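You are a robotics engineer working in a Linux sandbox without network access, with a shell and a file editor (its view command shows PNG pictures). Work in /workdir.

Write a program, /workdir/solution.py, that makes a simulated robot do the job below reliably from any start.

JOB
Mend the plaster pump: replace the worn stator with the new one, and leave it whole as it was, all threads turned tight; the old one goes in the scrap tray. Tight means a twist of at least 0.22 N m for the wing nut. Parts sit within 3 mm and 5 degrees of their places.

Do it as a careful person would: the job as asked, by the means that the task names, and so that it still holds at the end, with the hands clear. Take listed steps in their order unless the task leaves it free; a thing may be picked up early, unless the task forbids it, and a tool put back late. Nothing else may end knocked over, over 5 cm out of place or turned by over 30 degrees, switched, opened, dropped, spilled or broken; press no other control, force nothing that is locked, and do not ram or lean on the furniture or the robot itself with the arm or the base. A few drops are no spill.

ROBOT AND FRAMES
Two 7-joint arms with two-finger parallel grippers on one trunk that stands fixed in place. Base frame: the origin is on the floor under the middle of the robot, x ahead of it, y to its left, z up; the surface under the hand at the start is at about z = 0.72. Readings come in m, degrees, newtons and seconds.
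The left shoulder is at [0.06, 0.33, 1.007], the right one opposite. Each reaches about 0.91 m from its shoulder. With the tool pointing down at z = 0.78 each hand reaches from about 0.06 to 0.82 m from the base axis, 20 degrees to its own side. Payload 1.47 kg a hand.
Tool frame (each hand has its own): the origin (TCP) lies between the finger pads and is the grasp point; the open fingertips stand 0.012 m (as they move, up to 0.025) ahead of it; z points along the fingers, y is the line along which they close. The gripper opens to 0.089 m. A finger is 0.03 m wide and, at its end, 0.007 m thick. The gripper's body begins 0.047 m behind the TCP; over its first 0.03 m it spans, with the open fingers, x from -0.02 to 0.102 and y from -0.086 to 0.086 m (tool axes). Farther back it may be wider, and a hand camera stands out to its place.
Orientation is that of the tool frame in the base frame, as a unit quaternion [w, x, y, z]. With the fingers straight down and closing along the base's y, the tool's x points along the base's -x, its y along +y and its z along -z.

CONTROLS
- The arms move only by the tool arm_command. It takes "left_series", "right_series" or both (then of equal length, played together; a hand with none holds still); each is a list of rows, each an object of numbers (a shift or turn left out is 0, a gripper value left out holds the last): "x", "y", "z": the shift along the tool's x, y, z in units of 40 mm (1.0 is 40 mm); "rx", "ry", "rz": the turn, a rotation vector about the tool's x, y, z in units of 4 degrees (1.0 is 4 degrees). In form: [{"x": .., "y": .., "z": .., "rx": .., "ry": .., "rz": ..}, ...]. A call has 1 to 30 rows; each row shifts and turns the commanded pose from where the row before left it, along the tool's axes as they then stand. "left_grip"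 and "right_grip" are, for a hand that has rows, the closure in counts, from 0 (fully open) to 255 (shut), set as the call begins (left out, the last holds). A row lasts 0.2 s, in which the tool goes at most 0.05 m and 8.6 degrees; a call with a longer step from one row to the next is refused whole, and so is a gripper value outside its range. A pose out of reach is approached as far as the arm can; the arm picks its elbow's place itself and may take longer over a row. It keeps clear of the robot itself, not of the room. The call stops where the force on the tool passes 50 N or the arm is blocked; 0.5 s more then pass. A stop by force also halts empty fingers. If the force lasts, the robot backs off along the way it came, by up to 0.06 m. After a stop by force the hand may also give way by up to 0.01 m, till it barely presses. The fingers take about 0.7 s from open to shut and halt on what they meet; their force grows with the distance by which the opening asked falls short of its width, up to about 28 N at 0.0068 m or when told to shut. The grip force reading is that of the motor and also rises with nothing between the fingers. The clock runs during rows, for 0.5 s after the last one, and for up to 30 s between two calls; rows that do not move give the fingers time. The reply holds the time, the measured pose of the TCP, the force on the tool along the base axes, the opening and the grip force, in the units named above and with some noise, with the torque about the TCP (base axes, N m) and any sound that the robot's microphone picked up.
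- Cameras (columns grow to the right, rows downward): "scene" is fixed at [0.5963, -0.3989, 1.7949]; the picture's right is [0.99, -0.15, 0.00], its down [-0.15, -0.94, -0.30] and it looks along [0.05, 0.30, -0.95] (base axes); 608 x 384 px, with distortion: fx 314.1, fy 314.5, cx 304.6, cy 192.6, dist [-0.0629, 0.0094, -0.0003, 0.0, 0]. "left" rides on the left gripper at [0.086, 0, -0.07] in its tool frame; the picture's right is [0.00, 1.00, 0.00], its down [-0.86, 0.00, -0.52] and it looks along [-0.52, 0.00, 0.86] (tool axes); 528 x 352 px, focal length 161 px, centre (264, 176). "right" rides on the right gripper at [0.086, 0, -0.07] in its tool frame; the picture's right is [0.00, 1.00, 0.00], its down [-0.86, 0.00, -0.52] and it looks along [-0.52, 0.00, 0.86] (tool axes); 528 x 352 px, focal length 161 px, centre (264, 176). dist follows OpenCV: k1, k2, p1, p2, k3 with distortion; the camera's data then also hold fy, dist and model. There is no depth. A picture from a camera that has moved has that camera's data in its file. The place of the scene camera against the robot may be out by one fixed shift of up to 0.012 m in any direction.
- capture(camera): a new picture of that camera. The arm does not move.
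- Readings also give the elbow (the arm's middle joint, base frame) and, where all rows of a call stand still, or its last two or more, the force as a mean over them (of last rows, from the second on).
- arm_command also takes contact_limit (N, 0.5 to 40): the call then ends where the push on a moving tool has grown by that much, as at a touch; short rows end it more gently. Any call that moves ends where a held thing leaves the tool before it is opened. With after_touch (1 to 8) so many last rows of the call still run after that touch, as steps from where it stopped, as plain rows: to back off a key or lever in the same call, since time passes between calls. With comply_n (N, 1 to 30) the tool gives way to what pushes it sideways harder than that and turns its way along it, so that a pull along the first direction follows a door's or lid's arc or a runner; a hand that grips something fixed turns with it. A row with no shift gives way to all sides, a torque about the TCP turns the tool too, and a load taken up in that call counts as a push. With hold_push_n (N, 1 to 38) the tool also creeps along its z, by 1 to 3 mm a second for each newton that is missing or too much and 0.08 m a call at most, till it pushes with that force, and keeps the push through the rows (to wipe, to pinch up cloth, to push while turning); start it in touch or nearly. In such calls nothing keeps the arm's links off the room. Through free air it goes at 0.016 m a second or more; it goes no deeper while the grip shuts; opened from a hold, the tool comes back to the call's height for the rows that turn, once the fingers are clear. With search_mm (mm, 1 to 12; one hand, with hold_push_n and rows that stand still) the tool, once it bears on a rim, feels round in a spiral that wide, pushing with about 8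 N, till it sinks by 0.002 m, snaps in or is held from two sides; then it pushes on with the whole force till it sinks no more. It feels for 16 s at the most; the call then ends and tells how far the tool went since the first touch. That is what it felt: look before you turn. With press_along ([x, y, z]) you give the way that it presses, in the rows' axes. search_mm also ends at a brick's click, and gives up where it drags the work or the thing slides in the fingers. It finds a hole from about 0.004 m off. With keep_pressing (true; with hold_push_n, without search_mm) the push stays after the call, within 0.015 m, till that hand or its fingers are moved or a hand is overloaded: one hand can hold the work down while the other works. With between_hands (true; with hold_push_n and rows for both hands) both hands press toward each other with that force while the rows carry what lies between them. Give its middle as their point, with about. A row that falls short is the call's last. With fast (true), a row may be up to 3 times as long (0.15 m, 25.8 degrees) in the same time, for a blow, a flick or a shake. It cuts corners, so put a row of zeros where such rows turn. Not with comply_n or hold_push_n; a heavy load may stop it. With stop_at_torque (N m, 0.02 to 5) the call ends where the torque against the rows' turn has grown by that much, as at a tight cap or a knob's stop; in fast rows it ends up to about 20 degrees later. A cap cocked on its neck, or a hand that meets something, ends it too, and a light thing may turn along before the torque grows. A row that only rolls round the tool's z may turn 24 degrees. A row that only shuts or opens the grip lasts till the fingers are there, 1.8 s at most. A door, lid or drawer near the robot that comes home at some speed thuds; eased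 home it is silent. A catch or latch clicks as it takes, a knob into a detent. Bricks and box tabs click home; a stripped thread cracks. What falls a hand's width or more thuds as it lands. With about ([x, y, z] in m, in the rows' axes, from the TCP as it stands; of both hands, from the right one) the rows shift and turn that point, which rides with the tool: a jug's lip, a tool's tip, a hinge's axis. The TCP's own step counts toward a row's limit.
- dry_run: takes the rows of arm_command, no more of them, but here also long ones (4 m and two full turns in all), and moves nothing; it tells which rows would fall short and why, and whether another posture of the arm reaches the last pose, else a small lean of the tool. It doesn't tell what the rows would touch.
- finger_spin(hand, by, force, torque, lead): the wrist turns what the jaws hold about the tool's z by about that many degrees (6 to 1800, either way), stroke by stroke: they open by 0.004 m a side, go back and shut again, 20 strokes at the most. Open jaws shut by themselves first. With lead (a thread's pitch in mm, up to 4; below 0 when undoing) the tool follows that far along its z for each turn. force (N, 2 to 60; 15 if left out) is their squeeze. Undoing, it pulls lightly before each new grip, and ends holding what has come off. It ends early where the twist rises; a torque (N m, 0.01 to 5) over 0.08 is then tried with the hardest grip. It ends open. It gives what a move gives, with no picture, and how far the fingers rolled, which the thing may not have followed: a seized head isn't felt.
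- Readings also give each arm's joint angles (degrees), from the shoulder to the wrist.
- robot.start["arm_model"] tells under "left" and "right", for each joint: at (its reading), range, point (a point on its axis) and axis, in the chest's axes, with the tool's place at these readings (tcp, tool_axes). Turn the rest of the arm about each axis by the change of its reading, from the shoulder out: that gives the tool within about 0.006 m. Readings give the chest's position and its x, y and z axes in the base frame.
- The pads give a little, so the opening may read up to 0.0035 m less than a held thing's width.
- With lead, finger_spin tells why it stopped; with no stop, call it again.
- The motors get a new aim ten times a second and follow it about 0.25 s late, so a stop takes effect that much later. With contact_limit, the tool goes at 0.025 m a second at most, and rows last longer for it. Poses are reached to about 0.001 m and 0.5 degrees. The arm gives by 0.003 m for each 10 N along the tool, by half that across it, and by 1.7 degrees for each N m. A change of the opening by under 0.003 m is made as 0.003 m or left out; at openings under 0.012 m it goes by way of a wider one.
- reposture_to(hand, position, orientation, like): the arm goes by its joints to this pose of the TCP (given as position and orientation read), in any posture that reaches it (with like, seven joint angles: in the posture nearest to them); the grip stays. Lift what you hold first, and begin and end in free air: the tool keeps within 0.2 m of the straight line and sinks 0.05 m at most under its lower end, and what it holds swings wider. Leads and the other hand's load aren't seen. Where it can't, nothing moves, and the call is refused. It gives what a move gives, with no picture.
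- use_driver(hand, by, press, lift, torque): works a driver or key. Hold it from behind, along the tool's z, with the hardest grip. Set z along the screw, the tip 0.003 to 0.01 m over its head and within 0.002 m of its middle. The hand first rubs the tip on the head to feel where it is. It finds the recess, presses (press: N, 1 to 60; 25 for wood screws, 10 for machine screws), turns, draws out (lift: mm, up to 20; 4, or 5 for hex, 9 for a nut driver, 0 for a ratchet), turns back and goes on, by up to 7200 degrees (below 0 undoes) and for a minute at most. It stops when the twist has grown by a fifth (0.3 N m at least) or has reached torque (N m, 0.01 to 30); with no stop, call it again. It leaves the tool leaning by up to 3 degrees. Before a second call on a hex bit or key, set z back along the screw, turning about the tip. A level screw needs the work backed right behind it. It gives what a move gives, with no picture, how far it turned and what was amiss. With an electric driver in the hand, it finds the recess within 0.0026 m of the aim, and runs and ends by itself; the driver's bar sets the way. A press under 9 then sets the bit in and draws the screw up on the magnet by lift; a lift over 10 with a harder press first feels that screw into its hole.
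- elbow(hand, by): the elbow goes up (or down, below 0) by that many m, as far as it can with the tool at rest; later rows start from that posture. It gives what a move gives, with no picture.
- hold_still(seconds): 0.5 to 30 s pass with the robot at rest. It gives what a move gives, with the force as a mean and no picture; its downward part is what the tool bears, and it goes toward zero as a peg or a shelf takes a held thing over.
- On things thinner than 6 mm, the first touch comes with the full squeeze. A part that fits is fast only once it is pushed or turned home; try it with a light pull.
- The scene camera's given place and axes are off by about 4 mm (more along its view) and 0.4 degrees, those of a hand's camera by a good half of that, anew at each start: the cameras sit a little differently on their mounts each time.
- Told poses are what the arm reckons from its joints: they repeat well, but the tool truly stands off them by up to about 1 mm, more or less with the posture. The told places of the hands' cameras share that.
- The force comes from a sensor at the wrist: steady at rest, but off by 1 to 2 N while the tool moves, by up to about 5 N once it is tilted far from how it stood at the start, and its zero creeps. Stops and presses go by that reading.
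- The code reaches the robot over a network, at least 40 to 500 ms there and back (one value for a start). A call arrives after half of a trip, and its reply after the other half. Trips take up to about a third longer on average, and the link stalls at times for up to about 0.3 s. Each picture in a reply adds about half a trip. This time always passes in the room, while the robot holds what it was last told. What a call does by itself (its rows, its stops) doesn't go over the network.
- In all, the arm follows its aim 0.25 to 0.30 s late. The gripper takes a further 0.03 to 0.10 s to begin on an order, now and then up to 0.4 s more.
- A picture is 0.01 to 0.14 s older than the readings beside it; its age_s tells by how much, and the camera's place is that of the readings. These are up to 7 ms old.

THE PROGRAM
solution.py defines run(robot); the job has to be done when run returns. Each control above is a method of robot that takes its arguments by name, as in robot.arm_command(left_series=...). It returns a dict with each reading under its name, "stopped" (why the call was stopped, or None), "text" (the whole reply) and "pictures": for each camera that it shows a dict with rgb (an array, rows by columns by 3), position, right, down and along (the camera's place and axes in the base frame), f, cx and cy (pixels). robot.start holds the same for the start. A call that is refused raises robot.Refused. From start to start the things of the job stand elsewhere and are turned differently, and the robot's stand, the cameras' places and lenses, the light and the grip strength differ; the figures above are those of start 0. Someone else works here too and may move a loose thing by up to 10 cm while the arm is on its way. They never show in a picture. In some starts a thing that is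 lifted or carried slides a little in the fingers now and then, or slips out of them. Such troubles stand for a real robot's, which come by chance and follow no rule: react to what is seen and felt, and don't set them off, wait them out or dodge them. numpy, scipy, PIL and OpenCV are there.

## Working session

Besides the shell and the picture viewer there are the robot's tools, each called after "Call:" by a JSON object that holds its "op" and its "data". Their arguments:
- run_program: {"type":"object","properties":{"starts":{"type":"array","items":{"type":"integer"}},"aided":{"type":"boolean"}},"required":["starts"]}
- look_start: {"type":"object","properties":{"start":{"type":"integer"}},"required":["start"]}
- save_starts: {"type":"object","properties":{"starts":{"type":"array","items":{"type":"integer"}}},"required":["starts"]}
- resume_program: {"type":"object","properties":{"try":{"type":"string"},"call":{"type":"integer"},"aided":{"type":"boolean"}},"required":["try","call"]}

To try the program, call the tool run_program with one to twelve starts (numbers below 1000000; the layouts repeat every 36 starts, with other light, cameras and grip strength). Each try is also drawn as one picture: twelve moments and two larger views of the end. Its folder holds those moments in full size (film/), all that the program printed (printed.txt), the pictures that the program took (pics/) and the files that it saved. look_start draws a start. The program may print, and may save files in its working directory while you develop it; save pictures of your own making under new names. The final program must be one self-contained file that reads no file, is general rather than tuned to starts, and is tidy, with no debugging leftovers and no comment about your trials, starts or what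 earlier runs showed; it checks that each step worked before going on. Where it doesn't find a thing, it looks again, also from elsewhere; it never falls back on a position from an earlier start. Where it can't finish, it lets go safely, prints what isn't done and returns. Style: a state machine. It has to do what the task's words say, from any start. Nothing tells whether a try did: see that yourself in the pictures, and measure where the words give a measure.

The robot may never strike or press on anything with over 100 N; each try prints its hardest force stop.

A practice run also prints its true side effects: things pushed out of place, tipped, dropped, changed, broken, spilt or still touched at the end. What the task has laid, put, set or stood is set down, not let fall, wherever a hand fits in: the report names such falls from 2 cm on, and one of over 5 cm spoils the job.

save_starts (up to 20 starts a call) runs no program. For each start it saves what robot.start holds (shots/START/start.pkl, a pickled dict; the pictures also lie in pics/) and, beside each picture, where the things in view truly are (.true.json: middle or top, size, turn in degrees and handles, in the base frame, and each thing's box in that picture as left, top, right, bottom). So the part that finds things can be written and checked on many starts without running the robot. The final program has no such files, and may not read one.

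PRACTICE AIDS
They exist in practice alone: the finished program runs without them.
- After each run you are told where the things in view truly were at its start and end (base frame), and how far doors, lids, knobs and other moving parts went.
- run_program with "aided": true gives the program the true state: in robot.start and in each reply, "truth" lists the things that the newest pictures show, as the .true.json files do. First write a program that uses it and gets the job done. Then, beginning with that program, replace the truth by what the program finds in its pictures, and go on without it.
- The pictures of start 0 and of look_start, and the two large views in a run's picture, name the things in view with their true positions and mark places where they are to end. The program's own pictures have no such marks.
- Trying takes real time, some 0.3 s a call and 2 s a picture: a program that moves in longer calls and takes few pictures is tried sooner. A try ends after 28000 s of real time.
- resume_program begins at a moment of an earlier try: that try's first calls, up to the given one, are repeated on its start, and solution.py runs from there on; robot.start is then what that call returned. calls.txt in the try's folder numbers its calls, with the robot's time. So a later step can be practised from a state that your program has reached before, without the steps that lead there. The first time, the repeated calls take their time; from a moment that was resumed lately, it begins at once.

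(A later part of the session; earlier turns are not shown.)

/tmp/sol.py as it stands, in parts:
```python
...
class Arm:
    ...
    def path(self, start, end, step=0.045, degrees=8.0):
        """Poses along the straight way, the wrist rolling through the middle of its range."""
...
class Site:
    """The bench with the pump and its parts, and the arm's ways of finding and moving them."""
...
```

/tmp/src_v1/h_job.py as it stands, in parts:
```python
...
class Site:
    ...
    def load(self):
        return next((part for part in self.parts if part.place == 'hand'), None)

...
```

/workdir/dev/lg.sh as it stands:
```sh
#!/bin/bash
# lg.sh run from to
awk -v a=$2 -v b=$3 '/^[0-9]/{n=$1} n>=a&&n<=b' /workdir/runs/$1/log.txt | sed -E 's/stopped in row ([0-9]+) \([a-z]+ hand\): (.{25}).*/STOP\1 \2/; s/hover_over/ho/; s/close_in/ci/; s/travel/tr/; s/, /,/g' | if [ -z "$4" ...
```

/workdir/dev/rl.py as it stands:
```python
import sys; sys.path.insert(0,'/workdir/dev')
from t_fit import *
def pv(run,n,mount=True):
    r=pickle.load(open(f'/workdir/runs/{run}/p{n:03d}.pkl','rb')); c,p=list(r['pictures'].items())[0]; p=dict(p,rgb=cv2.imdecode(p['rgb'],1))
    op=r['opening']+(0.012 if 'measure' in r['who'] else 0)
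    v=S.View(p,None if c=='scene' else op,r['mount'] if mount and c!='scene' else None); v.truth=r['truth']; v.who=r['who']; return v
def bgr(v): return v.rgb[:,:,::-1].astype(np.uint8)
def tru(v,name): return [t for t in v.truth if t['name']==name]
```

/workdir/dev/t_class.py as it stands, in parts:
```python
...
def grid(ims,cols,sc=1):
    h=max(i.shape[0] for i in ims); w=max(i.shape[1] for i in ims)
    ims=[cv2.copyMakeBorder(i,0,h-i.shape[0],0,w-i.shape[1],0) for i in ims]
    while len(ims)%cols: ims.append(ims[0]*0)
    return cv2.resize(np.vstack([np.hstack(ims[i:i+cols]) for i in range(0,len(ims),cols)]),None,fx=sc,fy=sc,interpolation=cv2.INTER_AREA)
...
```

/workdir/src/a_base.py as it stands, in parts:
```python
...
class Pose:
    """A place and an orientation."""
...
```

View /workdir/runs/018_start5/film.png

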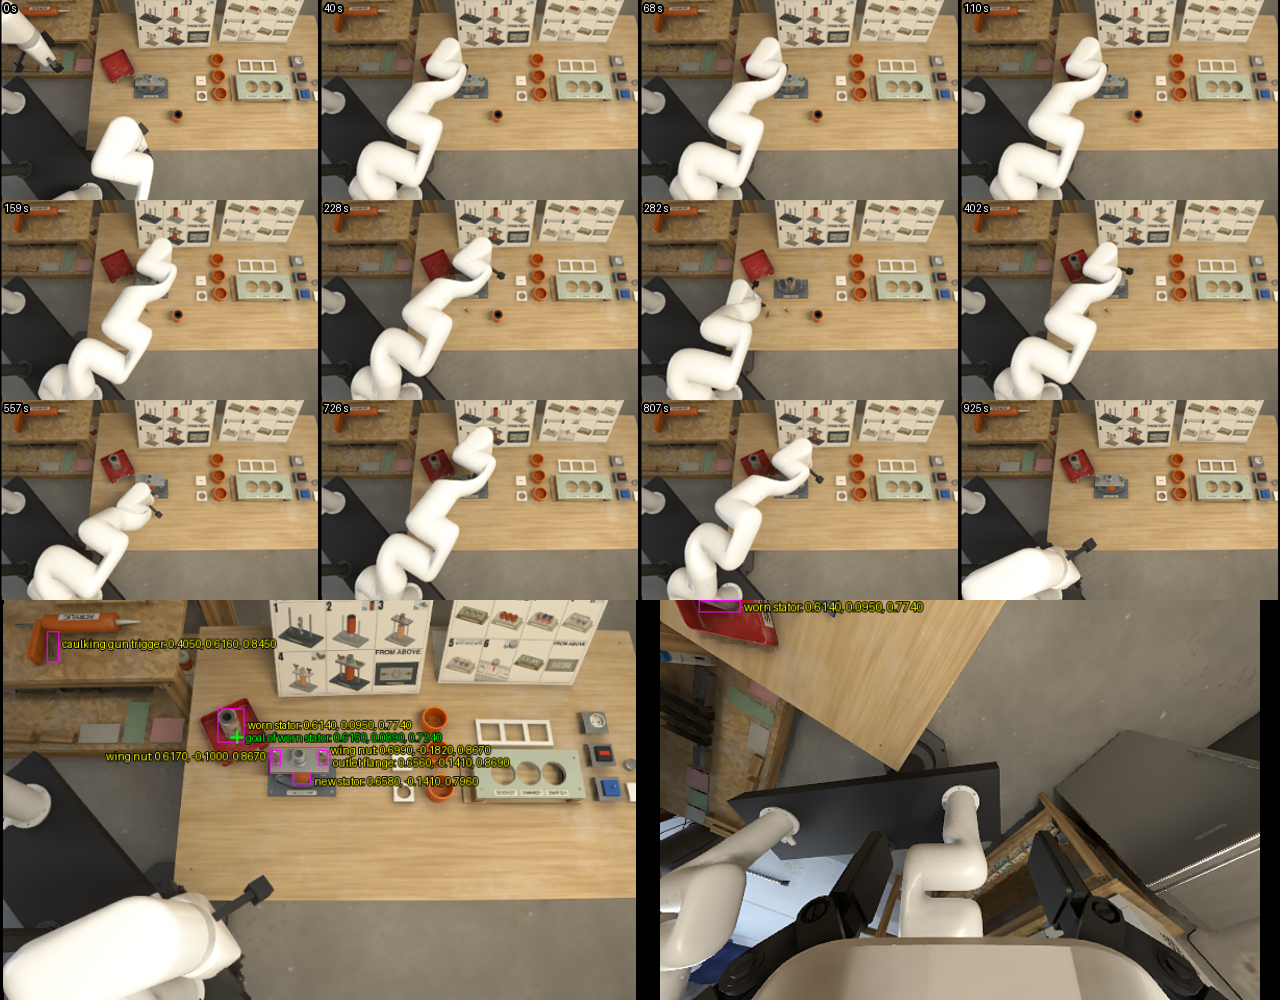

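```bash
cd /workdir && python3 dev/ev.py 018 12; dev/lg.sh 018_start5 148 240
```

```text
018_start0
018_start1
   96 ange/park/put_down/travel SLIDE outlet flange [0. 0. 4.] tilt 0
   111 scrap_stator/travel SLIDE worn stator [-1.  0.  4.] tilt 0
   133-135 it_stator/fit/over_seat/travel MOVED new stator [ 0.844 -0.152  0.8  ]->[ 0.743 -0.183  0.772] tilt 2
018_start3
   82 _nut/park/put_down/travel SLIDE nut [-3. -1.  1.] tilt 0
   176 start_nut/travel SLIDE nut [2. 2. 3.] tilt 2
   227 start_nut/roll SLIDE nut [-3.  0.  1.] tilt 0
018_start4
018_start5
   113 scrap_stator/travel SLIDE worn stator [-1.  0.  5.] tilt 0
   164 flange/fit/push_home/feel SLIDE outlet flange [-0.  0.  7.] tilt 1
   190 ange/fit/over_seat/travel SLIDE outlet flange [ 1. -1.  3.] tilt 1
018_start7
018_start8
   101 lange/park/put_down/align SLIDE outlet flange [0. 0. 5.] tilt 0
   111-112 scrap_stator/travel MOVED worn stator [0.565 0.415 0.826]->[0.565 0.415 0.796] tilt 0
018_start9
   226 start_nut/roll SLIDE nut [-3.  0.  0.] tilt 0
148 t354 fit_flange/fit/pick/ci/tr/align r1 [0.4449,-0.0711,0.802] h30.3 l0 F [0.1,0.0,0.3] T-0.01 o0.0887   
149 t355 fit_flange/fit/pick/ci/tr/align r1 [0.4459,-0.0686,0.8035] h29.8 l0 F [0.2,0.1,0.1] T-0.01 o0.0887   
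150 fit_flange/fit/pick/ci/look PIC
151 t356 fit_flange/fit/pick/ci/align r1 [0.4467,-0.0695,0.8033] h29.8 l0 F [0.1,0.0,0.2] T-0.01 o0.0887   
152 t357 fit_flange/fit/pick/ci/align r1 [0.445,-0.0694,0.803] h30.3 l0 F [0.1,0.0,0.2] T-0.01 o0.0887   
153 t360 fit_flange/fit/pick/ci r13 [0.4456,-0.07,0.7432] h30.3 l0 F [0.1,0.0,0.4] T-0.02 o0.0887   
154 t362 fit_flange/fit/pick/take/jaws r2 [0.4456,-0.07,0.7434] h30.3 l0 F [-1.4,-0.7,3.1] T-0.02 o0.0619   
      # {'outle': [([0.447,-0.07,0.747],30.0,0)]}
155 t364 fit_flange/fit/pick/feel r7 [0.4456,-0.0694,0.7733] h30.3 l0 F [0.0,-0.1,-2.8] T-0.02 o0.0619   
      # {'outle': [([0.447,-0.07,0.777],30.0,0)]}
156 fit_flange/fit/over_seat/measure_load/look PIC
157 t368 fit_flange/fit/over_seat/tr r18 [0.6576,-0.1384,0.9121] h-44.4 l1 F [0.0,-0.2,-2.7] T-0.02 o0.0619   
      # {'outle': [([0.658,-0.14,0.916],-45.0,0)]}
158 t369 fit_flange/fit/over_seat/tr/align r1 [0.6575,-0.1383,0.9123] h-44.4 l1 F [0.0,-0.3,-2.8] T-0.02 o0.0619   
159 t370 fit_flange/fit/over_seat/tr/align r1 [0.6581,-0.1392,0.9124] h-44.9 l1 F [-0.2,-0.2,-2.6] T-0.01 o0.0619   
      # {'outle': [([0.659,-0.141,0.916],-45.0,0)]}
160 fit_flange/fit/over_seat/measure_load/look PIC
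161 t372 fit_flange/fit/over_seat/tr r5 [0.6571,-0.139,0.9008] h-44.9 l0 F [-0.1,-0.1,-2.2] T0.00 o0.0619   
      # {'outle': [([0.658,-0.141,0.905],-45.0,0)]}
162 t373 fit_flange/fit/over_seat/tr/align r1 [0.6569,-0.1389,0.9004] h-44.9 l1 F [-0.1,-0.2,-2.5] T0.00 o0.0619   
      # {'outle': [([0.658,-0.14,0.904],-45.0,0)]}
163 t374 fit_flange/fit/over_seat/tr/align r1 [0.6578,-0.1397,0.9003] h-44.9 l1 F [0.0,0.0,-2.7] T0.00 o0.0619   
      # {'outle': [([0.659,-0.141,0.904],-45.0,1)]}
164 t376 fit_flange/fit/push_home/feel r11 [0.658,-0.1397,0.876] h-44.9 l1 F [0.0,-0.3,-2.5] T-0.01 o0.0619  STOP8 the force on the tool cha
      # {'outle': [([0.659,-0.141,0.873],-45.0,1)]}
165 t384 fit_flange/fit/push_home/wiggle_in r3 [0.6568,-0.1402,0.872] h-44.2 l1 F [1.4,0.6,-0.6] T-0.12 o0.0619  STOP3 it sank and bears again,
      # {'outle': [([0.658,-0.142,0.869],-44.0,1)]}
166 t385 fit_flange/fit/push_home/feel r4 [0.6568,-0.14,0.872] h-44.1 l1 F [0.9,0.1,-1.8] T-0.07 o0.0619  STOP3 the force on the tool cha
      # {'outle': [([0.657,-0.141,0.869],-44.0,1)]}
167 t402 fit_flange/fit/push_home/wiggle_in r3 [0.6579,-0.1408,0.8712] h-43.6 l1 F [2.4,2.2,2.8] T-1.42 o0.0619   ['the right tool went since the first touch: [0.0011,-0.0008,-0.0007]']
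      # {'new s': [([0.658,-0.141,0.796],141.0,0)],'outle': [([0.658,-0.141,0.869],-44.0,0)]}
168 t404 fit_flange/fit/push_home/feel r4 [0.6578,-0.1408,0.8712] h-43.7 l1 F [0.7,0.5,-0.8] T-0.10 o0.0619  STOP3 the force on the tool cha
169 t421 fit_flange/fit/push_home/wiggle_in r3 [0.6578,-0.1414,0.8713] h-45.2 l1 F [2.2,3.8,2.7] T0.15 o0.0619   ['the right tool went since the first touch: [-0.0002,-0.0007,0.0]']
      # {'new s': [([0.658,-0.142,0.796],141.0,0)],'outle': [([0.658,-0.142,0.869],-45.0,0)]}
!!! fit_flange: the flange does not go home
170 t423 recover/feel r9 [0.656,-0.1455,0.9079] h-45.7 l1 F [0.3,-0.3,-2.5] T-0.01 o0.0619   
      # {'outle': [([0.656,-0.146,0.906],-46.0,0)]}
171 t428 recover/park/put_down/tr r15 [0.5835,-0.3191,0.7832] h-0.7 l1 F [0.2,-0.1,-2.2] T-0.01 o0.0619   
      # {'outle': [([0.583,-0.32,0.781],-1.0,1)]}
172 t428 recover/park/put_down/tr/align r1 [0.5828,-0.3192,0.7827] h-0.7 l1 F [0.1,-0.1,-2.4] T0.00 o0.0619   
      # {'outle': [([0.582,-0.32,0.781],-1.0,1)]}
173 t429 recover/park/put_down/tr/align r1 [0.5866,-0.317,0.7874] h0.0 l1 F [0.2,-0.2,-2.8] T-0.02 o0.0619   
      # {'outle': [([0.586,-0.318,0.785],0.0,0)]}
174 recover/park/put_down/measure_load/look PIC
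175 t430 recover/park/put_down/align r1 [0.588,-0.3165,0.774] h-0.0 l1 F [0.3,-0.1,-2.4] T0.00 o0.0619   
      # {'outle': [([0.587,-0.318,0.772],0.0,0)]}
176 t431 recover/park/put_down/align r1 [0.5878,-0.3175,0.7728] h0.5 l1 F [0.1,-0.2,-2.5] T-0.01 o0.0619   
      # {'outle': [([0.587,-0.319,0.771],0.0,0)]}
177 t435 recover/park/put_down/feel r18 [0.5881,-0.3185,0.7494] h0.5 l1 F [0.1,-0.3,-2.4] T-0.02 o0.0619  STOP15 the force on the tool cha
      # {'outle': [([0.587,-0.32,0.747],0.0,0)]}
178 t436 recover/park/put_down/let_go/release/jaws r2 [0.5881,-0.3185,0.7494] h0.5 l1 F [-0.1,-0.1,0.4] T0.00 o0.0887   
      # {'outle': [([0.588,-0.32,0.747],0.0,0)]}
179 t438 recover/park/put_down/let_go r3 [0.5869,-0.3181,0.8087] h0.3 l1 F [0.0,-0.2,0.0] T-0.01 o0.0884   
180 t439 fit_flange/fit/pick/ci/tr r5 [0.5872,-0.3157,0.8028] h0.5 l0 F [0.2,-0.2,0.6] T-0.01 o0.0887   
181 t440 fit_flange/fit/pick/ci/tr/align r1 [0.5873,-0.3158,0.8028] h0.5 l0 F [0.1,-0.2,0.6] T-0.01 o0.0887   
182 t441 fit_flange/fit/pick/ci/tr/align r1 [0.5865,-0.3168,0.8028] h-0.1 l0 F [0.1,-0.1,0.5] T-0.02 o0.0887   
183 fit_flange/fit/pick/ci/look PIC
184 t442 fit_flange/fit/pick/ci/align r1 [0.5864,-0.3183,0.8029] h-0.1 l0 F [0.1,-0.2,0.3] T-0.01 o0.0887   
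185 t443 fit_flange/fit/pick/ci/align r1 [0.5871,-0.3175,0.8028] h0.5 l0 F [0.2,-0.1,0.3] T-0.02 o0.0887   
186 t446 fit_flange/fit/pick/ci r13 [0.5869,-0.318,0.7437] h0.5 l0 F [0.2,-0.3,0.5] T-0.02 o0.0887   
187 t448 fit_flange/fit/pick/take/jaws r2 [0.5873,-0.3178,0.7428] h0.3 l0 F [-0.4,-0.3,0.9] T-0.01 o0.0619   
      # {'outle': [([0.588,-0.319,0.747],0.0,0)]}
188 t450 fit_flange/fit/pick/feel r7 [0.5865,-0.318,0.7731] h0.3 l0 F [0.2,-0.2,-2.3] T-0.02 o0.0619   
      # {'outle': [([0.587,-0.319,0.777],0.0,0)]}
189 fit_flange/fit/over_seat/measure_load/look PIC
190 t454 fit_flange/fit/over_seat/tr r15 [0.658,-0.1395,0.9123] h-44.5 l1 F [0.1,-0.4,-2.5] T-0.02 o0.0619   
      # {'outle': [([0.659,-0.141,0.913],-45.0,1)]}
191 t455 fit_flange/fit/over_seat/tr/align r1 [0.6579,-0.1398,0.9124] h-45.0 l1 F [0.1,-0.2,-2.3] T-0.02 o0.0619   
192 fit_flange/fit/over_seat/measure_load/look PIC
193 t457 fit_flange/fit/over_seat/tr r5 [0.6578,-0.1406,0.9039] h-45.0 l0 F [0.2,-0.3,-2.4] T-0.01 o0.0619   
      # {'outle': [([0.659,-0.142,0.905],-45.0,0)]}
194 t458 fit_flange/fit/over_seat/tr/align r1 [0.6576,-0.1404,0.9038] h-44.9 l0 F [0.1,-0.1,-2.4] T-0.02 o0.0619   
195 t459 fit_flange/fit/over_seat/tr/align r1 [0.6585,-0.1396,0.9026] h-44.9 l0 F [0.1,-0.3,-2.5] T-0.01 o0.0619   
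      # {'outle': [([0.659,-0.141,0.904],-45.0,0)]}
196 t460 fit_flange/fit/push_home/feel r11 [0.6594,-0.1409,0.8911] h-45.0 l0 F [0.5,-0.1,-2.2] T-0.02 o0.0619  STOP5 the force on the tool cha
      # {'outle': [([0.66,-0.142,0.892],-45.0,0)]}
197 t464 fit_flange/fit/push_home/wiggle_in r3 [0.6581,-0.1397,0.8721] h-44.9 l0 F [-0.9,-0.4,-0.4] T0.00 o0.0619  STOP3 it sank and bears again,
      # {'outle': [([0.659,-0.141,0.873],-45.0,0)]}
198 t465 fit_flange/fit/push_home/feel r4 [0.6582,-0.1395,0.8721] h-44.9 l0 F [-0.2,-0.3,-1.6] T-0.01 o0.0619  STOP3 the force on the tool cha
199 t474 fit_flange/fit/push_home/wiggle_in r3 [0.6553,-0.1396,0.8677] h-44.9 l0 F [2.6,1.2,-0.7] T0.02 o0.0619  STOP3 it sank and bears again,
      # {'new s': [([0.658,-0.141,0.796],141.0,0)],'outle': [([0.656,-0.141,0.869],-45.0,0)]}
200 t475 fit_flange/fit/push_home/let_go/release/jaws r2 [0.6554,-0.1396,0.8678] h-44.9 l0 F [0.1,-0.3,0.6] T-0.01 o0.0884   
201 t476 fit_flange/fit/push_home/let_go r3 [0.6546,-0.1396,0.9273] h-44.9 l0 F [0.2,-0.3,0.3] T-0.01 o0.0884   
202 t480 start_nut/pick/ci/tr r12 [0.5522,-0.2108,0.8179] h-90.0 l0 F [0.1,-0.4,0.7] T-0.01 o0.0887   
203 t480 start_nut/pick/ci/tr/align r1 [0.552,-0.2108,0.8179] h-90.0 l0 F [0.0,-0.2,0.6] T-0.02 o0.0884   
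204 start_nut/pick/ci/look PIC
205 t482 start_nut/pick/ci/align r1 [0.553,-0.2099,0.8178] h-89.5 l0 F [0.1,-0.2,0.4] T-0.01 o0.0884   
206 t482 start_nut/pick/ci/align r1 [0.5516,-0.21,0.8179] h-89.5 l0 F [0.0,-0.4,0.3] T-0.01 o0.0884   
207 t486 start_nut/pick/ci r12 [0.5518,-0.2103,0.758] h-89.5 l0 F [0.0,-0.4,0.7] T0.00 o0.0504   
208 t487 start_nut/pick/take/jaws r2 [0.5517,-0.2104,0.7578] h-89.5 l0 F [-0.2,-0.5,0.6] T-0.01 o0.0043   
      # {'wing ': [([0.552,-0.211,0.732],-90.0,0),([0.465,-0.159,0.731],30.0,0)]}
209 t489 start_nut/pick/feel r7 [0.5517,-0.21,0.7876] h-89.5 l0 F [-0.1,-0.2,0.3] T-0.02 o0.0043   
      # {'wing ': [([0.552,-0.211,0.761],-90.0,0),([0.465,-0.159,0.731],30.0,0)]}
210 t492 start_nut/tr r30 [0.5593,-0.1981,0.9292] h-65.8 l0 F [-0.1,-0.3,0.6] T-0.02 o0.0000  STOP10 the held thing left the t
      # {'wing ': [([0.555,-0.207,0.731],-83.0,0),([0.465,-0.159,0.731],30.0,0)]}
!!! start_nut: the part slipped out of the fingers
211 t493 recover/release/jaws r2 [0.5596,-0.1979,0.9291] h-65.8 l0 F [0.2,-0.2,0.6] T-0.01 o0.0504   
212 t495 recover r3 [0.5594,-0.1982,0.9687] h-65.8 l0 F [0.1,-0.3,0.3] T-0.02 o0.0504   
213 t497 retrieve/find/scan/tr r9 [0.5594,-0.1978,0.9703] h-105.3 l0 F [0.0,-0.4,0.6] T-0.01 o0.0504   
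214 t498 retrieve/find/scan/tr/align r1 [0.5595,-0.1978,0.9702] h-105.3 l0 F [0.0,-0.3,0.5] T-0.02 o0.0504   
215 t499 retrieve/find/scan/tr/align r1 [0.5602,-0.1968,0.9702] h-105.2 l0 F [0.0,-0.3,0.5] T-0.02 o0.0504   
216 t500 retrieve/find/scan/jaws r2 [0.56,-0.1969,0.9699] h-105.2 l0 F [-0.1,-0.5,0.6] T-0.02 o0.0887   
217 retrieve/find/scan/look PIC
218 t502 retrieve/find/scan/roll r6 [0.5596,-0.1972,0.9699] h15.1 l0 F [-0.1,-0.3,0.4] T-0.01 o0.0887   
219 retrieve/find/scan/look PIC
220 t504 retrieve/find/scan/roll r6 [0.5598,-0.197,0.9701] h135.0 l0 F [0.1,-0.3,0.7] T-0.01 o0.0887   
221 retrieve/find/scan/look PIC
222 t510 retrieve/find/scan/tr r12 [0.7009,-0.4887,0.9707] h106.3 l0 F [0.0,-0.4,0.5] T-0.02 o0.0887   
223 t511 retrieve/find/scan/tr/align r1 [0.7008,-0.4883,0.9705] h106.3 l0 F [0.0,-0.4,0.5] T-0.01 o0.0887   
224 t512 retrieve/find/scan/tr/align r1 [0.7017,-0.4888,0.9699] h106.3 l0 F [-0.1,-0.4,0.2] T-0.02 o0.0887   
225 t513 retrieve/find/scan/jaws r2 [0.7015,-0.4889,0.9698] h106.3 l0 F [-0.1,-0.4,0.5] T-0.02 o0.0887   
226 retrieve/find/scan/look PIC
227 t515 retrieve/find/scan/roll r6 [0.7008,-0.4888,0.9711] h-14.1 l0 F [0.1,-0.5,0.8] T-0.03 o0.0887   
228 retrieve/find/scan/look PIC
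229 t517 retrieve/find/scan/roll r6 [0.7005,-0.4893,0.97] h-134.4 l0 F [-0.3,-0.8,0.3] T-0.02 o0.0887   
230 retrieve/find/scan/look PIC
!!! retrieve: the hand cannot get at the wing nut
231 t521 recover/release/jaws r2 [0.7011,-0.4886,0.97] h-134.0 l0 F [0.0,-0.5,0.5] T-0.02 o0.0887   
232 t522 recover r2 [0.7011,-0.4889,1.0098] h-134.0 l0 F [-0.3,-0.6,0.5] T-0.02 o0.0887   
233 t525 retrieve/find/scan/tr r5 [0.7096,-0.4511,0.9715] h-130.7 l0 F [-0.1,-0.3,0.3] T0.00 o0.0887   
234 t527 retrieve/find/scan/tr/align r1 [0.709,-0.4499,0.9701] h-130.6 l0 F [0.2,-0.4,0.4] T-0.02 o0.0887   
235 t528 retrieve/find/scan/tr/align r1 [0.7098,-0.4509,0.9704] h-130.7 l0 F [0.0,-0.3,0.4] T-0.03 o0.0887   
236 t529 retrieve/find/scan/jaws r2 [0.7098,-0.4509,0.9704] h-130.7 l0 F [0.0,-0.4,0.4] T-0.02 o0.0887   
237 retrieve/find/scan/look PIC
238 t531 retrieve/find/scan/roll r6 [0.7095,-0.4506,0.9708] h-10.3 l0 F [-0.1,-0.4,0.3] T-0.02 o0.0887   
239 retrieve/find/scan/look PIC
240 t533 retrieve/find/scan/roll r6 [0.7093,-0.4506,0.9701] h109.6 l0 F [0.0,-0.3,0.5] T-0.02 o0.0887   
```

```bash
cd /workdir && dev/lg.sh 018_start5 241 285 | cut -c1-170; cat dev/t_fit.py | head -40
```

```text
241 retrieve/find/scan/look PIC
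242 t539 retrieve/find/scan/tr r11 [0.5545,-0.201,0.9691] h134.4 l0 F [0.2,-0.4,0.4] T-0.03 o0.0887   
243 t540 retrieve/find/scan/tr/align r1 [0.5544,-0.201,0.9691] h135.0 l0 F [0.0,-0.3,0.5] T-0.01 o0.0887   
244 t540 retrieve/find/scan/tr/align r1 [0.5551,-0.2002,0.97] h134.4 l0 F [0.2,-0.5,0.3] T-0.02 o0.0887   
245 t542 retrieve/find/scan/jaws r2 [0.555,-0.2003,0.9699] h134.4 l0 F [0.0,-0.3,0.5] T-0.01 o0.0887   
246 retrieve/find/scan/look PIC
247 t544 retrieve/find/scan/roll r6 [0.5543,-0.2004,0.97] h14.3 l0 F [0.1,-0.6,0.3] T-0.01 o0.0887   
248 retrieve/find/scan/look PIC
249 t546 retrieve/find/scan/roll r6 [0.554,-0.2009,0.9698] h-105.7 l0 F [0.0,-0.5,0.3] T-0.01 o0.0887   
250 retrieve/find/scan/look PIC
251 t550 start_nut/pick/ci/tr r10 [0.555,-0.2043,0.8193] h-84.3 l0 F [0.4,-0.5,0.5] T-0.02 o0.0887   
252 t551 start_nut/pick/ci/tr/align r1 [0.5545,-0.2047,0.8191] h-84.3 l0 F [0.0,-0.4,0.4] T-0.02 o0.0887   
253 t552 start_nut/pick/ci/tr/align r1 [0.555,-0.2052,0.8182] h-83.8 l0 F [0.0,-0.5,0.5] T-0.01 o0.0887   
254 start_nut/pick/ci/look PIC
255 t553 start_nut/pick/ci/align r1 [0.5551,-0.2053,0.8183] h-83.0 l0 F [0.0,-0.5,0.4] T0.00 o0.0887   
256 t554 start_nut/pick/ci/align r1 [0.5551,-0.2038,0.8181] h-83.1 l0 F [0.1,-0.4,0.4] T-0.01 o0.0887   
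257 t557 start_nut/pick/ci r12 [0.5548,-0.2042,0.7585] h-83.1 l0 F [0.1,-0.5,0.5] T-0.01 o0.0508   
258 t558 start_nut/pick/take/jaws r2 [0.5547,-0.2042,0.7583] h-83.1 l0 F [0.0,-0.4,0.5] T0.00 o0.0043   
      # {'wing ': [([0.555,-0.207,0.732],-83.0,1),([0.465,-0.159,0.731],30.0,0)]}
259 t561 start_nut/pick/feel r7 [0.5543,-0.2041,0.7887] h-83.1 l0 F [0.0,-0.5,0.4] T-0.02 o0.0043   
      # {'wing ': [([0.555,-0.207,0.762],-83.0,0),([0.465,-0.159,0.731],30.0,0)]}
260 t567 start_nut/tr r30 [0.615,-0.1027,0.9288] h105.0 l0 F [0.3,-0.1,0.1] T0.00 o0.0043   
      # {'wing ': [([0.615,-0.102,0.902],105.0,1),([0.465,-0.159,0.731],30.0,0)]}
261 t568 start_nut/tr r3 [0.6173,-0.0978,0.9284] h112.7 l0 F [0.0,-0.5,0.2] T-0.01 o0.0043   
      # {'wing ': [([0.617,-0.097,0.901],113.0,1),([0.465,-0.159,0.731],30.0,0)]}
262 t569 start_nut/tr/align r1 [0.6173,-0.0979,0.9285] h112.7 l0 F [0.0,-0.5,0.3] T-0.01 o0.0043   
      # {'wing ': [([0.617,-0.097,0.902],113.0,1),([0.465,-0.159,0.731],30.0,0)]}
263 t570 start_nut/tr/align r1 [0.6165,-0.0989,0.9294] h112.7 l0 F [-0.1,-0.3,0.5] T-0.02 o0.0043   
      # {'wing ': [([0.616,-0.098,0.903],113.0,1),([0.465,-0.159,0.731],30.0,0)]}
264 t572 start_nut/feel r6 [0.6162,-0.099,0.9115] h112.6 l0 F [0.0,-0.5,0.3] T-0.02 o0.0043   
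      # {'wing ': [([0.616,-0.099,0.885],113.0,1),([0.465,-0.159,0.731],30.0,0)]}
265 t578 start_nut/wiggle_in r3 [0.6171,-0.1007,0.9022] h112.8 l1 F [0.2,0.4,1.0] T0.00 o0.0043  STOP3 it sank and bears again,
      # {'wing ': [([0.617,-0.1,0.875],113.0,0),([0.465,-0.159,0.731],30.0,0)]}
266 t584 start_nut/roll r23 [0.6156,-0.0976,0.9013] h-67.6 l0 F [-3.1,-0.6,1.1] T0.02 o0.0043   
      # {'wing ': [([0.617,-0.1,0.874],-67.0,0),([0.465,-0.159,0.731],30.0,0)]}
267 t585 start_nut/feel r4 [0.6155,-0.0977,0.9013] h-67.4 l1 F [-2.0,-0.4,-0.8] T-0.03 o0.0043  STOP4 the force on the tool cha
268 t586 start_nut/let_go/release/jaws r2 [0.6165,-0.0977,0.9019] h-67.4 l1 F [-0.1,-0.4,0.7] T-0.01 o0.0511   
269 t588 start_nut/let_go r4 [0.6161,-0.0979,0.9614] h-67.4 l1 F [-0.1,-0.5,0.1] T-0.02 o0.0511   
270 t590 run_nut_down/ci/tr r5 [0.6177,-0.099,0.9609] h-67.4 l1 F [-0.1,-0.5,0.5] T-0.01 o0.0511   
271 t590 run_nut_down/ci/tr/align r1 [0.6176,-0.099,0.9609] h-67.4 l1 F [-0.1,-0.4,0.4] T-0.01 o0.0511   
272 t591 run_nut_down/ci/tr/align r1 [0.6162,-0.0989,0.9609] h-67.4 l0 F [0.1,-0.3,0.5] T-0.01 o0.0511   
273 t595 run_nut_down/ci r13 [0.6164,-0.0987,0.901] h-67.4 l0 F [0.0,-0.5,0.6] T-0.02 o0.0511   
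274 t598 run_nut_down/screw/roll r11 [0.6163,-0.0992,0.9013] h112.8 l0 F [-0.2,-0.4,1.0] T-0.02 o0.0511   
275 t601 run_nut_down/screw/roll r11 [0.6162,-0.0987,0.9] h-67.7 l0 F [-2.3,1.1,0.6] T0.02 o0.0043   
      # {'wing ': [([0.617,-0.1,0.874],112.0,0),([0.465,-0.159,0.731],30.0,0)]}
276 t604 run_nut_down/screw/roll r11 [0.6166,-0.0994,0.9006] h112.8 l0 F [-0.4,-0.5,0.5] T-0.03 o0.0508   
277 t608 run_nut_down/screw/roll r11 [0.6163,-0.0992,0.8989] h-67.2 l0 F [0.7,0.1,0.6] T-0.03 o0.0043   
      # {'wing ': [([0.617,-0.1,0.873],-67.0,0),([0.465,-0.159,0.731],30.0,0)]}
278 t612 run_nut_down/screw/roll r11 [0.6162,-0.0988,0.8999] h112.7 l0 F [-0.2,-0.5,0.5] T-0.01 o0.0511   
279 t616 run_nut_down/screw/roll r11 [0.6165,-0.0994,0.8992] h-67.2 l0 F [-0.7,-1.1,0.3] T-0.01 o0.0043   
      # {'wing ': [([0.617,-0.1,0.872],113.0,0),([0.465,-0.159,0.731],30.0,0)]}
280 t619 run_nut_down/screw/roll r11 [0.6167,-0.0994,0.8987] h113.0 l0 F [-0.2,-0.5,0.3] T-0.01 o0.0504   
281 t622 run_nut_down/screw/roll r11 [0.6165,-0.099,0.8978] h-67.3 l0 F [0.1,-0.3,0.5] T-0.01 o0.0043   
      # {'wing ': [([0.617,-0.1,0.872],-67.0,0),([0.465,-0.159,0.731],30.0,0)]}
282 t626 run_nut_down/screw/roll r11 [0.616,-0.0989,0.898] h112.8 l0 F [-0.3,-0.4,0.3] T-0.03 o0.0511   
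283 t629 run_nut_down/screw/roll r11 [0.6164,-0.0992,0.8973] h-67.6 l0 F [0.0,-0.4,0.4] T-0.01 o0.0043   
      # {'wing ': [([0.617,-0.1,0.871],113.0,0),([0.465,-0.159,0.731],30.0,0)]}
284 t633 run_nut_down/screw/roll r11 [0.6167,-0.0992,0.8977] h113.0 l0 F [-0.2,-0.6,0.2] T-0.02 o0.0504   
285 t636 run_nut_down/screw/roll r11 [0.6164,-0.0992,0.8972] h-67.3 l0 F [-0.1,0.2,0.7] T-0.01 o0.0043   
      # {'wing ': [([0.617,-0.1,0.871],-67.0,0),([0.465,-0.159,0.731],30.0,0)]}
import sys; sys.path.insert(0,'/workdir/dev')
from t_class import *
import time
def draw(v,items,s=4,pad=12,hiders=(),size=400):
    P=np.concatenate([v.project(p(sh.corners)) for sh,p in items]); c=(P.max(0)+P.min(0))/2; h=min(200,(P.max(0)-P.min(0)).max()/2+pad); s=size/(2*h)
    M=np.array([[s,0,size/2-s*c[0]],[0,s,size/2-s*c[1]]]); im=cv2.warpAffine(v.rgb[:,:,::-1].astype(np.uint8),M,(size,size),flags=cv2.INTER_CUBIC)
    for sh,p in items:
        i,px,n=sh.edges(p,v,hiders)
        if len(i)==0: continue
        o,ct=S.find_edges(v,px,n,1.5)
        for q,oo,cc in zip(px,o,ct): cv2.circle(im,tuple(np.rint((q*s+M[:,2])*8).astype(int)),8,(0,255,0) if cc>0.06 and abs(oo)<1 else (0,0,255),-1,cv2.LINE_AA,3)
    return im
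TR={1:(0.65761,-0.21213,-45),2:(0.515,0.465,0),6:(0.69296,-0.24749,-45),23:(0.665,0.365,0)}
if __name__=='__main__':
    ims=[]
    for st,t in TR.items():
        for names in (['s0','s1','s2'],['c0','c1','c2'],['c0','c1'],['s0','s1','s2','c0','c1','c2']):
            V=[pk(f'runs/015_start{st}/{n}.pkl') for n in names]; t0=time.time()
            sc,p=S.sweep(S.PUMP,[S.Pose.upright((t[0]+0.008,t[1]-0.011),0.72,t[2]+d) for d in (-10,-6,-2,2,6,10)],V,0.02,0.003)[0]
            m=np.zeros(6); p,q=S.refine(S.PUMP,p,V,mount=m,reaches=(6,5,4,3,2.5,2,1.5,1.5))
            print(st,names,'%.2f %.2f'%(sc,q),np.round((p.p[:2]-t[:2])*1e3,2),'%.2f'%(p.yaw-t[2]),np.round(m[:3]*1e3,1),np.round(np.degrees(m[3:]),2),'%.1fs'%(time.time()-t0))
        ims+=[draw(V[k],[(S.PUMP,p)]) for k in (1,3,4,5)]
    cv2.imwrite('/tmp/a.png',grid(ims,4))
```

```bash
cd /workdir && dev/lg.sh 018_start8 108 150 | cut -c1-170; echo ......;  dev/lg.sh 018_start8 190 275 | grep -v align | cut -c1-170
```

```text
108 t276 scrap_stator/pick/ci/tr/align r1 [0.5638,0.4146,0.8913] h15.1 l15 F [-0.3,0.0,-0.2] T0.01 o0.0884   
109 t280 scrap_stator/pick/ci r13 [0.5639,0.4147,0.8313] h15.1 l15 F [-0.2,-0.6,-0.5] T0.01 o0.0888   
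110 t281 scrap_stator/pick/take/jaws r2 [0.5638,0.4147,0.831] h15.1 l15 F [-0.4,-0.4,-0.3] T0.02 o0.0483   
111 t283 scrap_stator/pick/feel r7 [0.5636,0.4146,0.8615] h15.1 l15 F [-0.1,-0.5,-4.5] T0.00 o0.0483   
      # {'worn ': [([0.565,0.415,0.826],0.0,0)]}
112 t284 scrap_stator/tr r18 [0.5634,0.415,0.9656] h15.1 l15 F [0.0,-0.3,-0.3] T0.00 o0.0000  STOP4 the held thing left the t
      # {'worn ': [([0.565,0.415,0.796],0.0,0)]}
!!! scrap_stator: the part slipped out of the fingers
113 t286 recover/release/jaws r2 [0.5634,0.4149,0.9657] h15.1 l15 F [-0.1,-0.3,-0.4] T0.00 o0.0508   
114 t287 recover r3 [0.5636,0.4149,1.0056] h15.1 l15 F [-0.1,-0.4,-0.3] T0.00 o0.0508   
115 t292 retrieve/find/scan/tr r21 [0.563,0.4146,0.969] h129.4 l0 F [-0.3,-0.5,-0.3] T0.00 o0.0508   
116 t293 retrieve/find/scan/tr/align r1 [0.5633,0.4145,0.9698] h129.4 l0 F [-0.2,-0.4,0.0] T0.00 o0.0508   
117 t294 retrieve/find/scan/tr/align r1 [0.5637,0.4155,0.9698] h129.4 l0 F [-0.2,-0.4,0.1] T0.00 o0.0508   
118 t295 retrieve/find/scan/jaws r2 [0.5637,0.4155,0.9698] h129.4 l0 F [-0.2,-0.4,-0.1] T0.01 o0.0888   
119 retrieve/find/scan/look PIC
120 t297 retrieve/find/scan/roll r6 [0.5634,0.4153,0.9703] h9.4 l0 F [-0.3,-0.2,-0.1] T0.00 o0.0888   
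121 retrieve/find/scan/look PIC
122 t299 retrieve/find/scan/roll r6 [0.5639,0.4153,0.9705] h-110.5 l0 F [-0.5,0.0,-0.6] T0.00 o0.0888   
123 retrieve/find/scan/look PIC
124 t306 scrap_stator/pick/ci/tr r21 [0.5643,0.4151,0.892] h2.4 l15 F [-0.1,-0.7,0.3] T0.01 o0.0888   
125 t306 scrap_stator/pick/ci/tr/align r1 [0.564,0.415,0.8918] h2.4 l15 F [0.1,-0.3,-0.3] T0.01 o0.0888   
126 t307 scrap_stator/pick/ci/tr/align r1 [0.5632,0.4155,0.8908] h2.4 l15 F [-0.2,-0.2,-0.2] T0.00 o0.0888   
127 scrap_stator/pick/ci/look PIC
128 t308 scrap_stator/pick/ci/align r1 [0.5632,0.4154,0.8908] h2.4 l15 F [-0.2,-0.2,-0.2] T0.00 o0.0888   
129 t309 scrap_stator/pick/ci/align r1 [0.5635,0.4138,0.8919] h2.9 l14 F [-0.2,-0.3,-0.3] T0.01 o0.0888   
130 t312 scrap_stator/pick/ci r13 [0.5631,0.414,0.8327] h2.9 l15 F [-0.1,-0.4,-0.1] T0.01 o0.0888   
131 t313 scrap_stator/pick/take/jaws r2 [0.5629,0.4146,0.8325] h2.9 l15 F [-0.2,0.2,-0.3] T0.01 o0.0500   
132 t315 scrap_stator/pick/feel r7 [0.5629,0.4142,0.8626] h2.9 l15 F [-0.1,-0.4,-4.6] T0.00 o0.0500   
      # {'worn ': [([0.565,0.414,0.826],0.0,0)]}
133 t320 scrap_stator/tr r18 [0.3356,0.2973,0.9115] h-11.8 l14 F [0.1,-0.3,-4.8] T0.01 o0.0500   
      # {'worn ': [([0.338,0.297,0.875],-15.0,0)]}
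134 t320 scrap_stator/tr/align r1 [0.3356,0.2973,0.9118] h-11.8 l14 F [-0.2,-0.2,-4.6] T0.01 o0.0500   
      # {'worn ': [([0.338,0.297,0.876],-15.0,0)]}
135 t321 scrap_stator/tr/align r1 [0.3348,0.2978,0.9095] h-12.3 l15 F [-0.5,-0.3,-3.9] T0.01 o0.0500   
      # {'worn ': [([0.337,0.298,0.873],-15.0,0)]}
136 scrap_stator/look PIC
      # {'worn ': [([0.337,0.297,0.873],-15.0,0)]}
137 t323 scrap_stator/put_down/tr r6 [0.3353,0.2984,0.855] h-12.0 l15 F [-0.1,-0.6,-4.6] T0.02 o0.0500   
      # {'worn ': [([0.337,0.298,0.818],-15.0,0)]}
138 t324 scrap_stator/put_down/tr/align r1 [0.3353,0.2985,0.8552] h-12.0 l15 F [-0.3,-0.6,-4.6] T0.03 o0.0500   
      # {'worn ': [([0.337,0.298,0.819],-15.0,0)]}
139 scrap_stator/put_down/measure_load/look PIC
140 t325 scrap_stator/put_down/align r2 [0.3335,0.2999,0.8343] h-12.0 l15 F [-0.3,-0.4,-4.5] T0.01 o0.0500   
      # {'worn ': [([0.336,0.299,0.798],-15.0,0)]}
141 t326 scrap_stator/put_down/align r1 [0.3347,0.2992,0.8341] h-12.0 l15 F [-0.1,0.0,-4.5] T0.00 o0.0500   
      # {'worn ': [([0.337,0.299,0.797],-15.0,0)]}
142 t330 scrap_stator/put_down/feel r18 [0.335,0.299,0.8107] h-12.0 l15 F [-0.4,0.0,-2.9] T0.02 o0.0500  STOP15 the force on the tool cha
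      # {'worn ': [([0.337,0.299,0.774],-15.0,0)]}
143 t331 scrap_stator/put_down/let_go/release/jaws r2 [0.335,0.299,0.8107] h-12.0 l15 F [-0.3,-0.1,-0.2] T0.00 o0.0884   
144 t332 scrap_stator/put_down/let_go r4 [0.3343,0.2992,0.8707] h-12.0 l15 F [0.3,-0.6,-0.6] T0.01 o0.0884   
145 scrap_stator/look PIC
146 t336 fit_stator/fit/pick/ci/tr r15 [0.7104,0.4639,0.8647] h-0.3 l0 F [-0.2,0.0,0.1] T0.00 o0.0884   
147 t337 fit_stator/fit/pick/ci/tr/align r1 [0.7102,0.4636,0.8648] h-0.3 l0 F [-0.2,-0.4,0.0] T0.00 o0.0884   
148 t338 fit_stator/fit/pick/ci/tr/align r1 [0.7109,0.464,0.8652] h0.1 l0 F [-0.1,-0.4,-0.2] T-0.01 o0.0884   
149 fit_stator/fit/pick/ci/look PIC
150 t339 fit_stator/fit/pick/ci/align r1 [0.7108,0.4644,0.8649] h0.2 l0 F [-0.5,-0.2,-0.2] T0.00 o0.0884   
......
192 t400 start_nut/pick/ci r12 [0.5609,0.2896,0.7581] h-60.3 l0 F [-0.1,0.0,-0.1] T0.01 o0.0508   
193 t402 start_nut/pick/take/jaws r2 [0.5612,0.2893,0.7583] h-60.3 l0 F [0.1,-0.4,1.3] T0.01 o0.0044   
      # {'wing ': [([0.561,0.289,0.732],-60.0,0),([0.663,0.289,0.731],-30.0,0)]}
194 t404 start_nut/pick/feel r7 [0.5607,0.2891,0.7839] h-60.4 l0 F [-0.4,-0.3,0.0] T0.00 o0.0000  STOP7 the held thing left the t
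      # {'wing ': [([0.56,0.291,0.731],-62.0,0),([0.663,0.289,0.731],-30.0,0)]}
!!! start_nut: the part slipped out of the fingers
195 t405 recover/release/jaws r2 [0.5608,0.2893,0.784] h-60.3 l0 F [-0.5,-0.2,-0.3] T0.00 o0.0500   
196 t406 recover r3 [0.5604,0.2895,0.8237] h-60.3 l0 F [-0.1,-0.1,-0.4] T0.00 o0.0500   
197 t410 retrieve/find/scan/tr r16 [0.5604,0.2909,0.9703] h-124.5 l0 F [-0.5,-0.1,-0.1] T0.01 o0.0500   
200 t413 retrieve/find/scan/jaws r2 [0.5604,0.2896,0.9692] h-125.0 l0 F [-0.5,-0.1,-0.3] T0.01 o0.0888   
201 retrieve/find/scan/look PIC
202 t415 retrieve/find/scan/roll r6 [0.5598,0.2891,0.9694] h-4.7 l0 F [-0.8,-0.5,-0.1] T0.00 o0.0888   
203 retrieve/find/scan/look PIC
204 t417 retrieve/find/scan/roll r6 [0.5599,0.2893,0.9699] h115.5 l0 F [-0.3,-0.2,0.0] T0.00 o0.0888   
205 retrieve/find/scan/look PIC
206 t421 retrieve/find/scan/tr r6 [0.5627,0.2144,0.9697] h107.1 l0 F [-0.5,-0.1,-0.1] T0.01 o0.0888   
209 t424 retrieve/find/scan/jaws r2 [0.5626,0.2145,0.9696] h107.1 l0 F [-0.3,-0.2,-0.1] T0.01 o0.0888   
210 retrieve/find/scan/look PIC
211 t426 retrieve/find/scan/roll r6 [0.563,0.2145,0.9695] h-13.0 l0 F [-0.3,-0.3,0.1] T0.00 o0.0888   
212 retrieve/find/scan/look PIC
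213 t428 retrieve/find/scan/roll r6 [0.5629,0.2151,0.9698] h-133.2 l0 F [-0.4,0.1,-0.1] T0.00 o0.0888   
214 retrieve/find/scan/look PIC
215 t434 retrieve/find/scan/tr r17 [0.2166,0.6383,0.9699] h-57.1 l0 F [-0.3,0.0,-0.2] T0.01 o0.0888   
218 t437 retrieve/find/scan/jaws r2 [0.2162,0.6373,0.9695] h-56.8 l0 F [-0.2,-0.3,0.2] T-0.01 o0.0888   
219 retrieve/find/scan/look PIC
220 t439 retrieve/find/scan/roll r6 [0.2161,0.637,0.9694] h63.6 l0 F [-0.5,0.2,-0.1] T0.00 o0.0888   
221 retrieve/find/scan/look PIC
222 t441 retrieve/find/scan/roll r6 [0.2157,0.6373,0.9693] h-176.7 l0 F [-0.4,-0.1,-0.2] T0.00 o0.0888   
223 retrieve/find/scan/look PIC
224 t448 retrieve/find/scan/tr r10 [0.3639,0.4151,0.968] h135.9 l0 F [-0.4,0.0,0.3] T0.00 o0.0888   
227 t450 retrieve/find/scan/jaws r2 [0.3639,0.4153,0.9699] h135.5 l0 F [-0.6,0.1,-0.2] T0.01 o0.0888   
228 retrieve/find/scan/look PIC
229 t452 retrieve/find/scan/roll r6 [0.364,0.4156,0.97] h15.5 l0 F [-0.5,-0.2,0.0] T0.00 o0.0888   
230 retrieve/find/scan/look PIC
231 t454 retrieve/find/scan/roll r6 [0.3637,0.4158,0.9702] h-104.7 l0 F [-0.6,0.0,0.1] T-0.01 o0.0888   
232 retrieve/find/scan/look PIC
233 t460 retrieve/find/scan/tr r12 [0.7159,0.4077,0.971] h-113.2 l0 F [-0.3,-0.2,0.2] T0.00 o0.0888   
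236 t463 retrieve/find/scan/jaws r2 [0.7146,0.4082,0.9697] h-113.2 l0 F [-0.4,-0.2,-0.2] T0.01 o0.0888   
237 retrieve/find/scan/look PIC
238 t465 retrieve/find/scan/roll r6 [0.7149,0.4086,0.9696] h6.9 l0 F [-0.7,-0.2,0.1] T0.01 o0.0888   
239 retrieve/find/scan/look PIC
240 t467 retrieve/find/scan/roll r6 [0.7147,0.4083,0.9702] h126.8 l0 F [-0.4,-0.1,0.0] T0.01 o0.0888   
241 retrieve/find/scan/look PIC
242 t472 retrieve/find/scan/tr r9 [0.559,0.2921,0.9698] h115.4 l0 F [-0.2,0.1,0.0] T0.00 o0.0888   
245 t475 retrieve/find/scan/jaws r2 [0.5601,0.2915,0.9695] h115.9 l0 F [-0.3,-0.3,0.1] T0.00 o0.0888   
246 retrieve/find/scan/look PIC
247 t476 retrieve/find/scan/roll r6 [0.56,0.2908,0.9702] h-4.5 l0 F [0.0,-0.1,0.3] T0.00 o0.0888   
248 retrieve/find/scan/look PIC
249 t478 retrieve/find/scan/roll r6 [0.5594,0.2913,0.9703] h-124.5 l0 F [-0.1,0.1,0.4] T0.00 o0.0888   
250 retrieve/find/scan/look PIC
251 t484 start_nut/pick/ci/tr r15 [0.5585,0.2899,0.8176] h-62.3 l0 F [-0.5,0.0,0.2] T-0.01 o0.0888   
253 start_nut/pick/ci/look PIC
256 t489 start_nut/pick/ci r13 [0.5582,0.2899,0.7584] h-62.3 l0 F [0.0,-0.1,-0.2] T0.01 o0.0508   
257 t491 start_nut/pick/take/jaws r2 [0.5581,0.29,0.7583] h-62.3 l0 F [-0.1,-0.2,0.0] T0.01 o0.0044   
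      # {'wing ': [([0.558,0.29,0.732],-62.0,2),([0.663,0.289,0.731],-30.0,0)]}
258 t493 start_nut/pick/feel r7 [0.5586,0.2901,0.7883] h-62.2 l0 F [-0.4,-0.4,-0.3] T0.00 o0.0044   
      # {'wing ': [([0.558,0.29,0.762],-62.0,1),([0.663,0.289,0.731],-30.0,0)]}
259 t499 start_nut/tr r29 [0.5059,0.4149,0.9291] h100.4 l0 F [-0.3,-0.1,-0.2] T0.00 o0.0044   
      # {'wing ': [([0.506,0.415,0.903],100.0,1),([0.663,0.289,0.731],-30.0,0)]}
      # {'wing ': [([0.506,0.415,0.903],101.0,1),([0.663,0.289,0.731],-30.0,0)]}
262 t502 start_nut/feel r6 [0.5053,0.4152,0.9121] h101.2 l0 F [-0.2,0.1,-0.1] T0.00 o0.0044   
      # {'wing ': [([0.505,0.416,0.886],101.0,1),([0.663,0.289,0.731],-30.0,0)]}
263 t510 start_nut/wiggle_in r3 [0.5071,0.415,0.9013] h101.3 l0 F [-0.4,-0.7,0.6] T0.01 o0.0044  STOP3 it sank and bears again,
      # {'wing ': [([0.507,0.415,0.875],101.0,0),([0.663,0.289,0.731],-30.0,0)]}
264 t515 start_nut/roll r23 [0.5066,0.4155,0.9008] h-78.8 l1 F [7.2,2.0,-3.0] T0.04 o0.0044   
      # {'wing ': [([0.507,0.415,0.874],-79.0,0),([0.663,0.289,0.731],-30.0,0)]}
265 t516 start_nut/feel r4 [0.5067,0.4155,0.9008] h-78.9 l1 F [3.7,1.7,-1.4] T0.03 o0.0044  STOP3 the force on the tool cha
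266 t518 start_nut/let_go/release/jaws r2 [0.5066,0.4152,0.9007] h-79.0 l1 F [-0.1,0.0,0.1] T0.00 o0.0504   
267 t520 start_nut/let_go r4 [0.5046,0.4147,0.9606] h-78.6 l0 F [-0.3,0.0,-0.1] T0.00 o0.0504   
268 t526 run_nut_down/ci/tr r27 [0.5029,0.4143,0.9608] h101.4 l0 F [-0.2,-0.1,0.1] T0.00 o0.0504   
271 t530 run_nut_down/ci r13 [0.5056,0.4149,0.9006] h100.6 l0 F [-0.3,-0.1,-0.1] T0.01 o0.0504   
272 t534 run_nut_down/screw/roll r11 [0.5069,0.415,0.9003] h-79.3 l0 F [3.5,0.2,0.2] T0.04 o0.0044   
      # {'wing ': [([0.507,0.415,0.874],101.0,0),([0.663,0.289,0.731],-30.0,0)]}
273 t537 run_nut_down/screw/roll r11 [0.5064,0.4149,0.9001] h100.7 l0 F [0.0,0.2,-0.1] T0.01 o0.0508   
274 t540 run_nut_down/screw/roll r11 [0.5072,0.4155,0.8996] h-79.4 l0 F [4.3,0.0,0.1] T0.04 o0.0044   
      # {'wing ': [([0.507,0.415,0.873],-79.0,0),([0.663,0.289,0.731],-30.0,0)]}
275 t544 run_nut_down/screw/roll r11 [0.5059,0.4147,0.8996] h100.9 l0 F [-0.1,0.2,0.0] T0.01 o0.0512   
```

```bash
cd /workdir && cat >> dev/rl.py <<'EOF'
def site_of(run,n):
    r=pickle.load(open(f'/workdir/runs/{run}/p{n:03d}.pkl','rb'))['site']
    class A: pass
    s=S.Site(A(),S.Pose(*r['pump'])); s.tray=r['tray'] and S.Pose(*r['tray'])
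    for part,(pl,p,R,ih) in zip(s.parts,r['parts']):
        part.place=pl; part.pose=S.Pose(p,R); part.in_hand=ih and S.Pose(*ih)
    return s
EOF
cat > /tmp/v.py <<'EOF'
import sys; sys.path.insert(0,'/workdir/dev')
from rl import *
ims=[bgr(pv('018_start5',n)) for n in (217,219,221)]+[bgr(pv('018_start8',n)) for n in (201,203,205)]
cv2.imwrite('/tmp/a.png',grid(ims,3))
EOF
python3 /tmp/v.py
```

```text
(no output)
```

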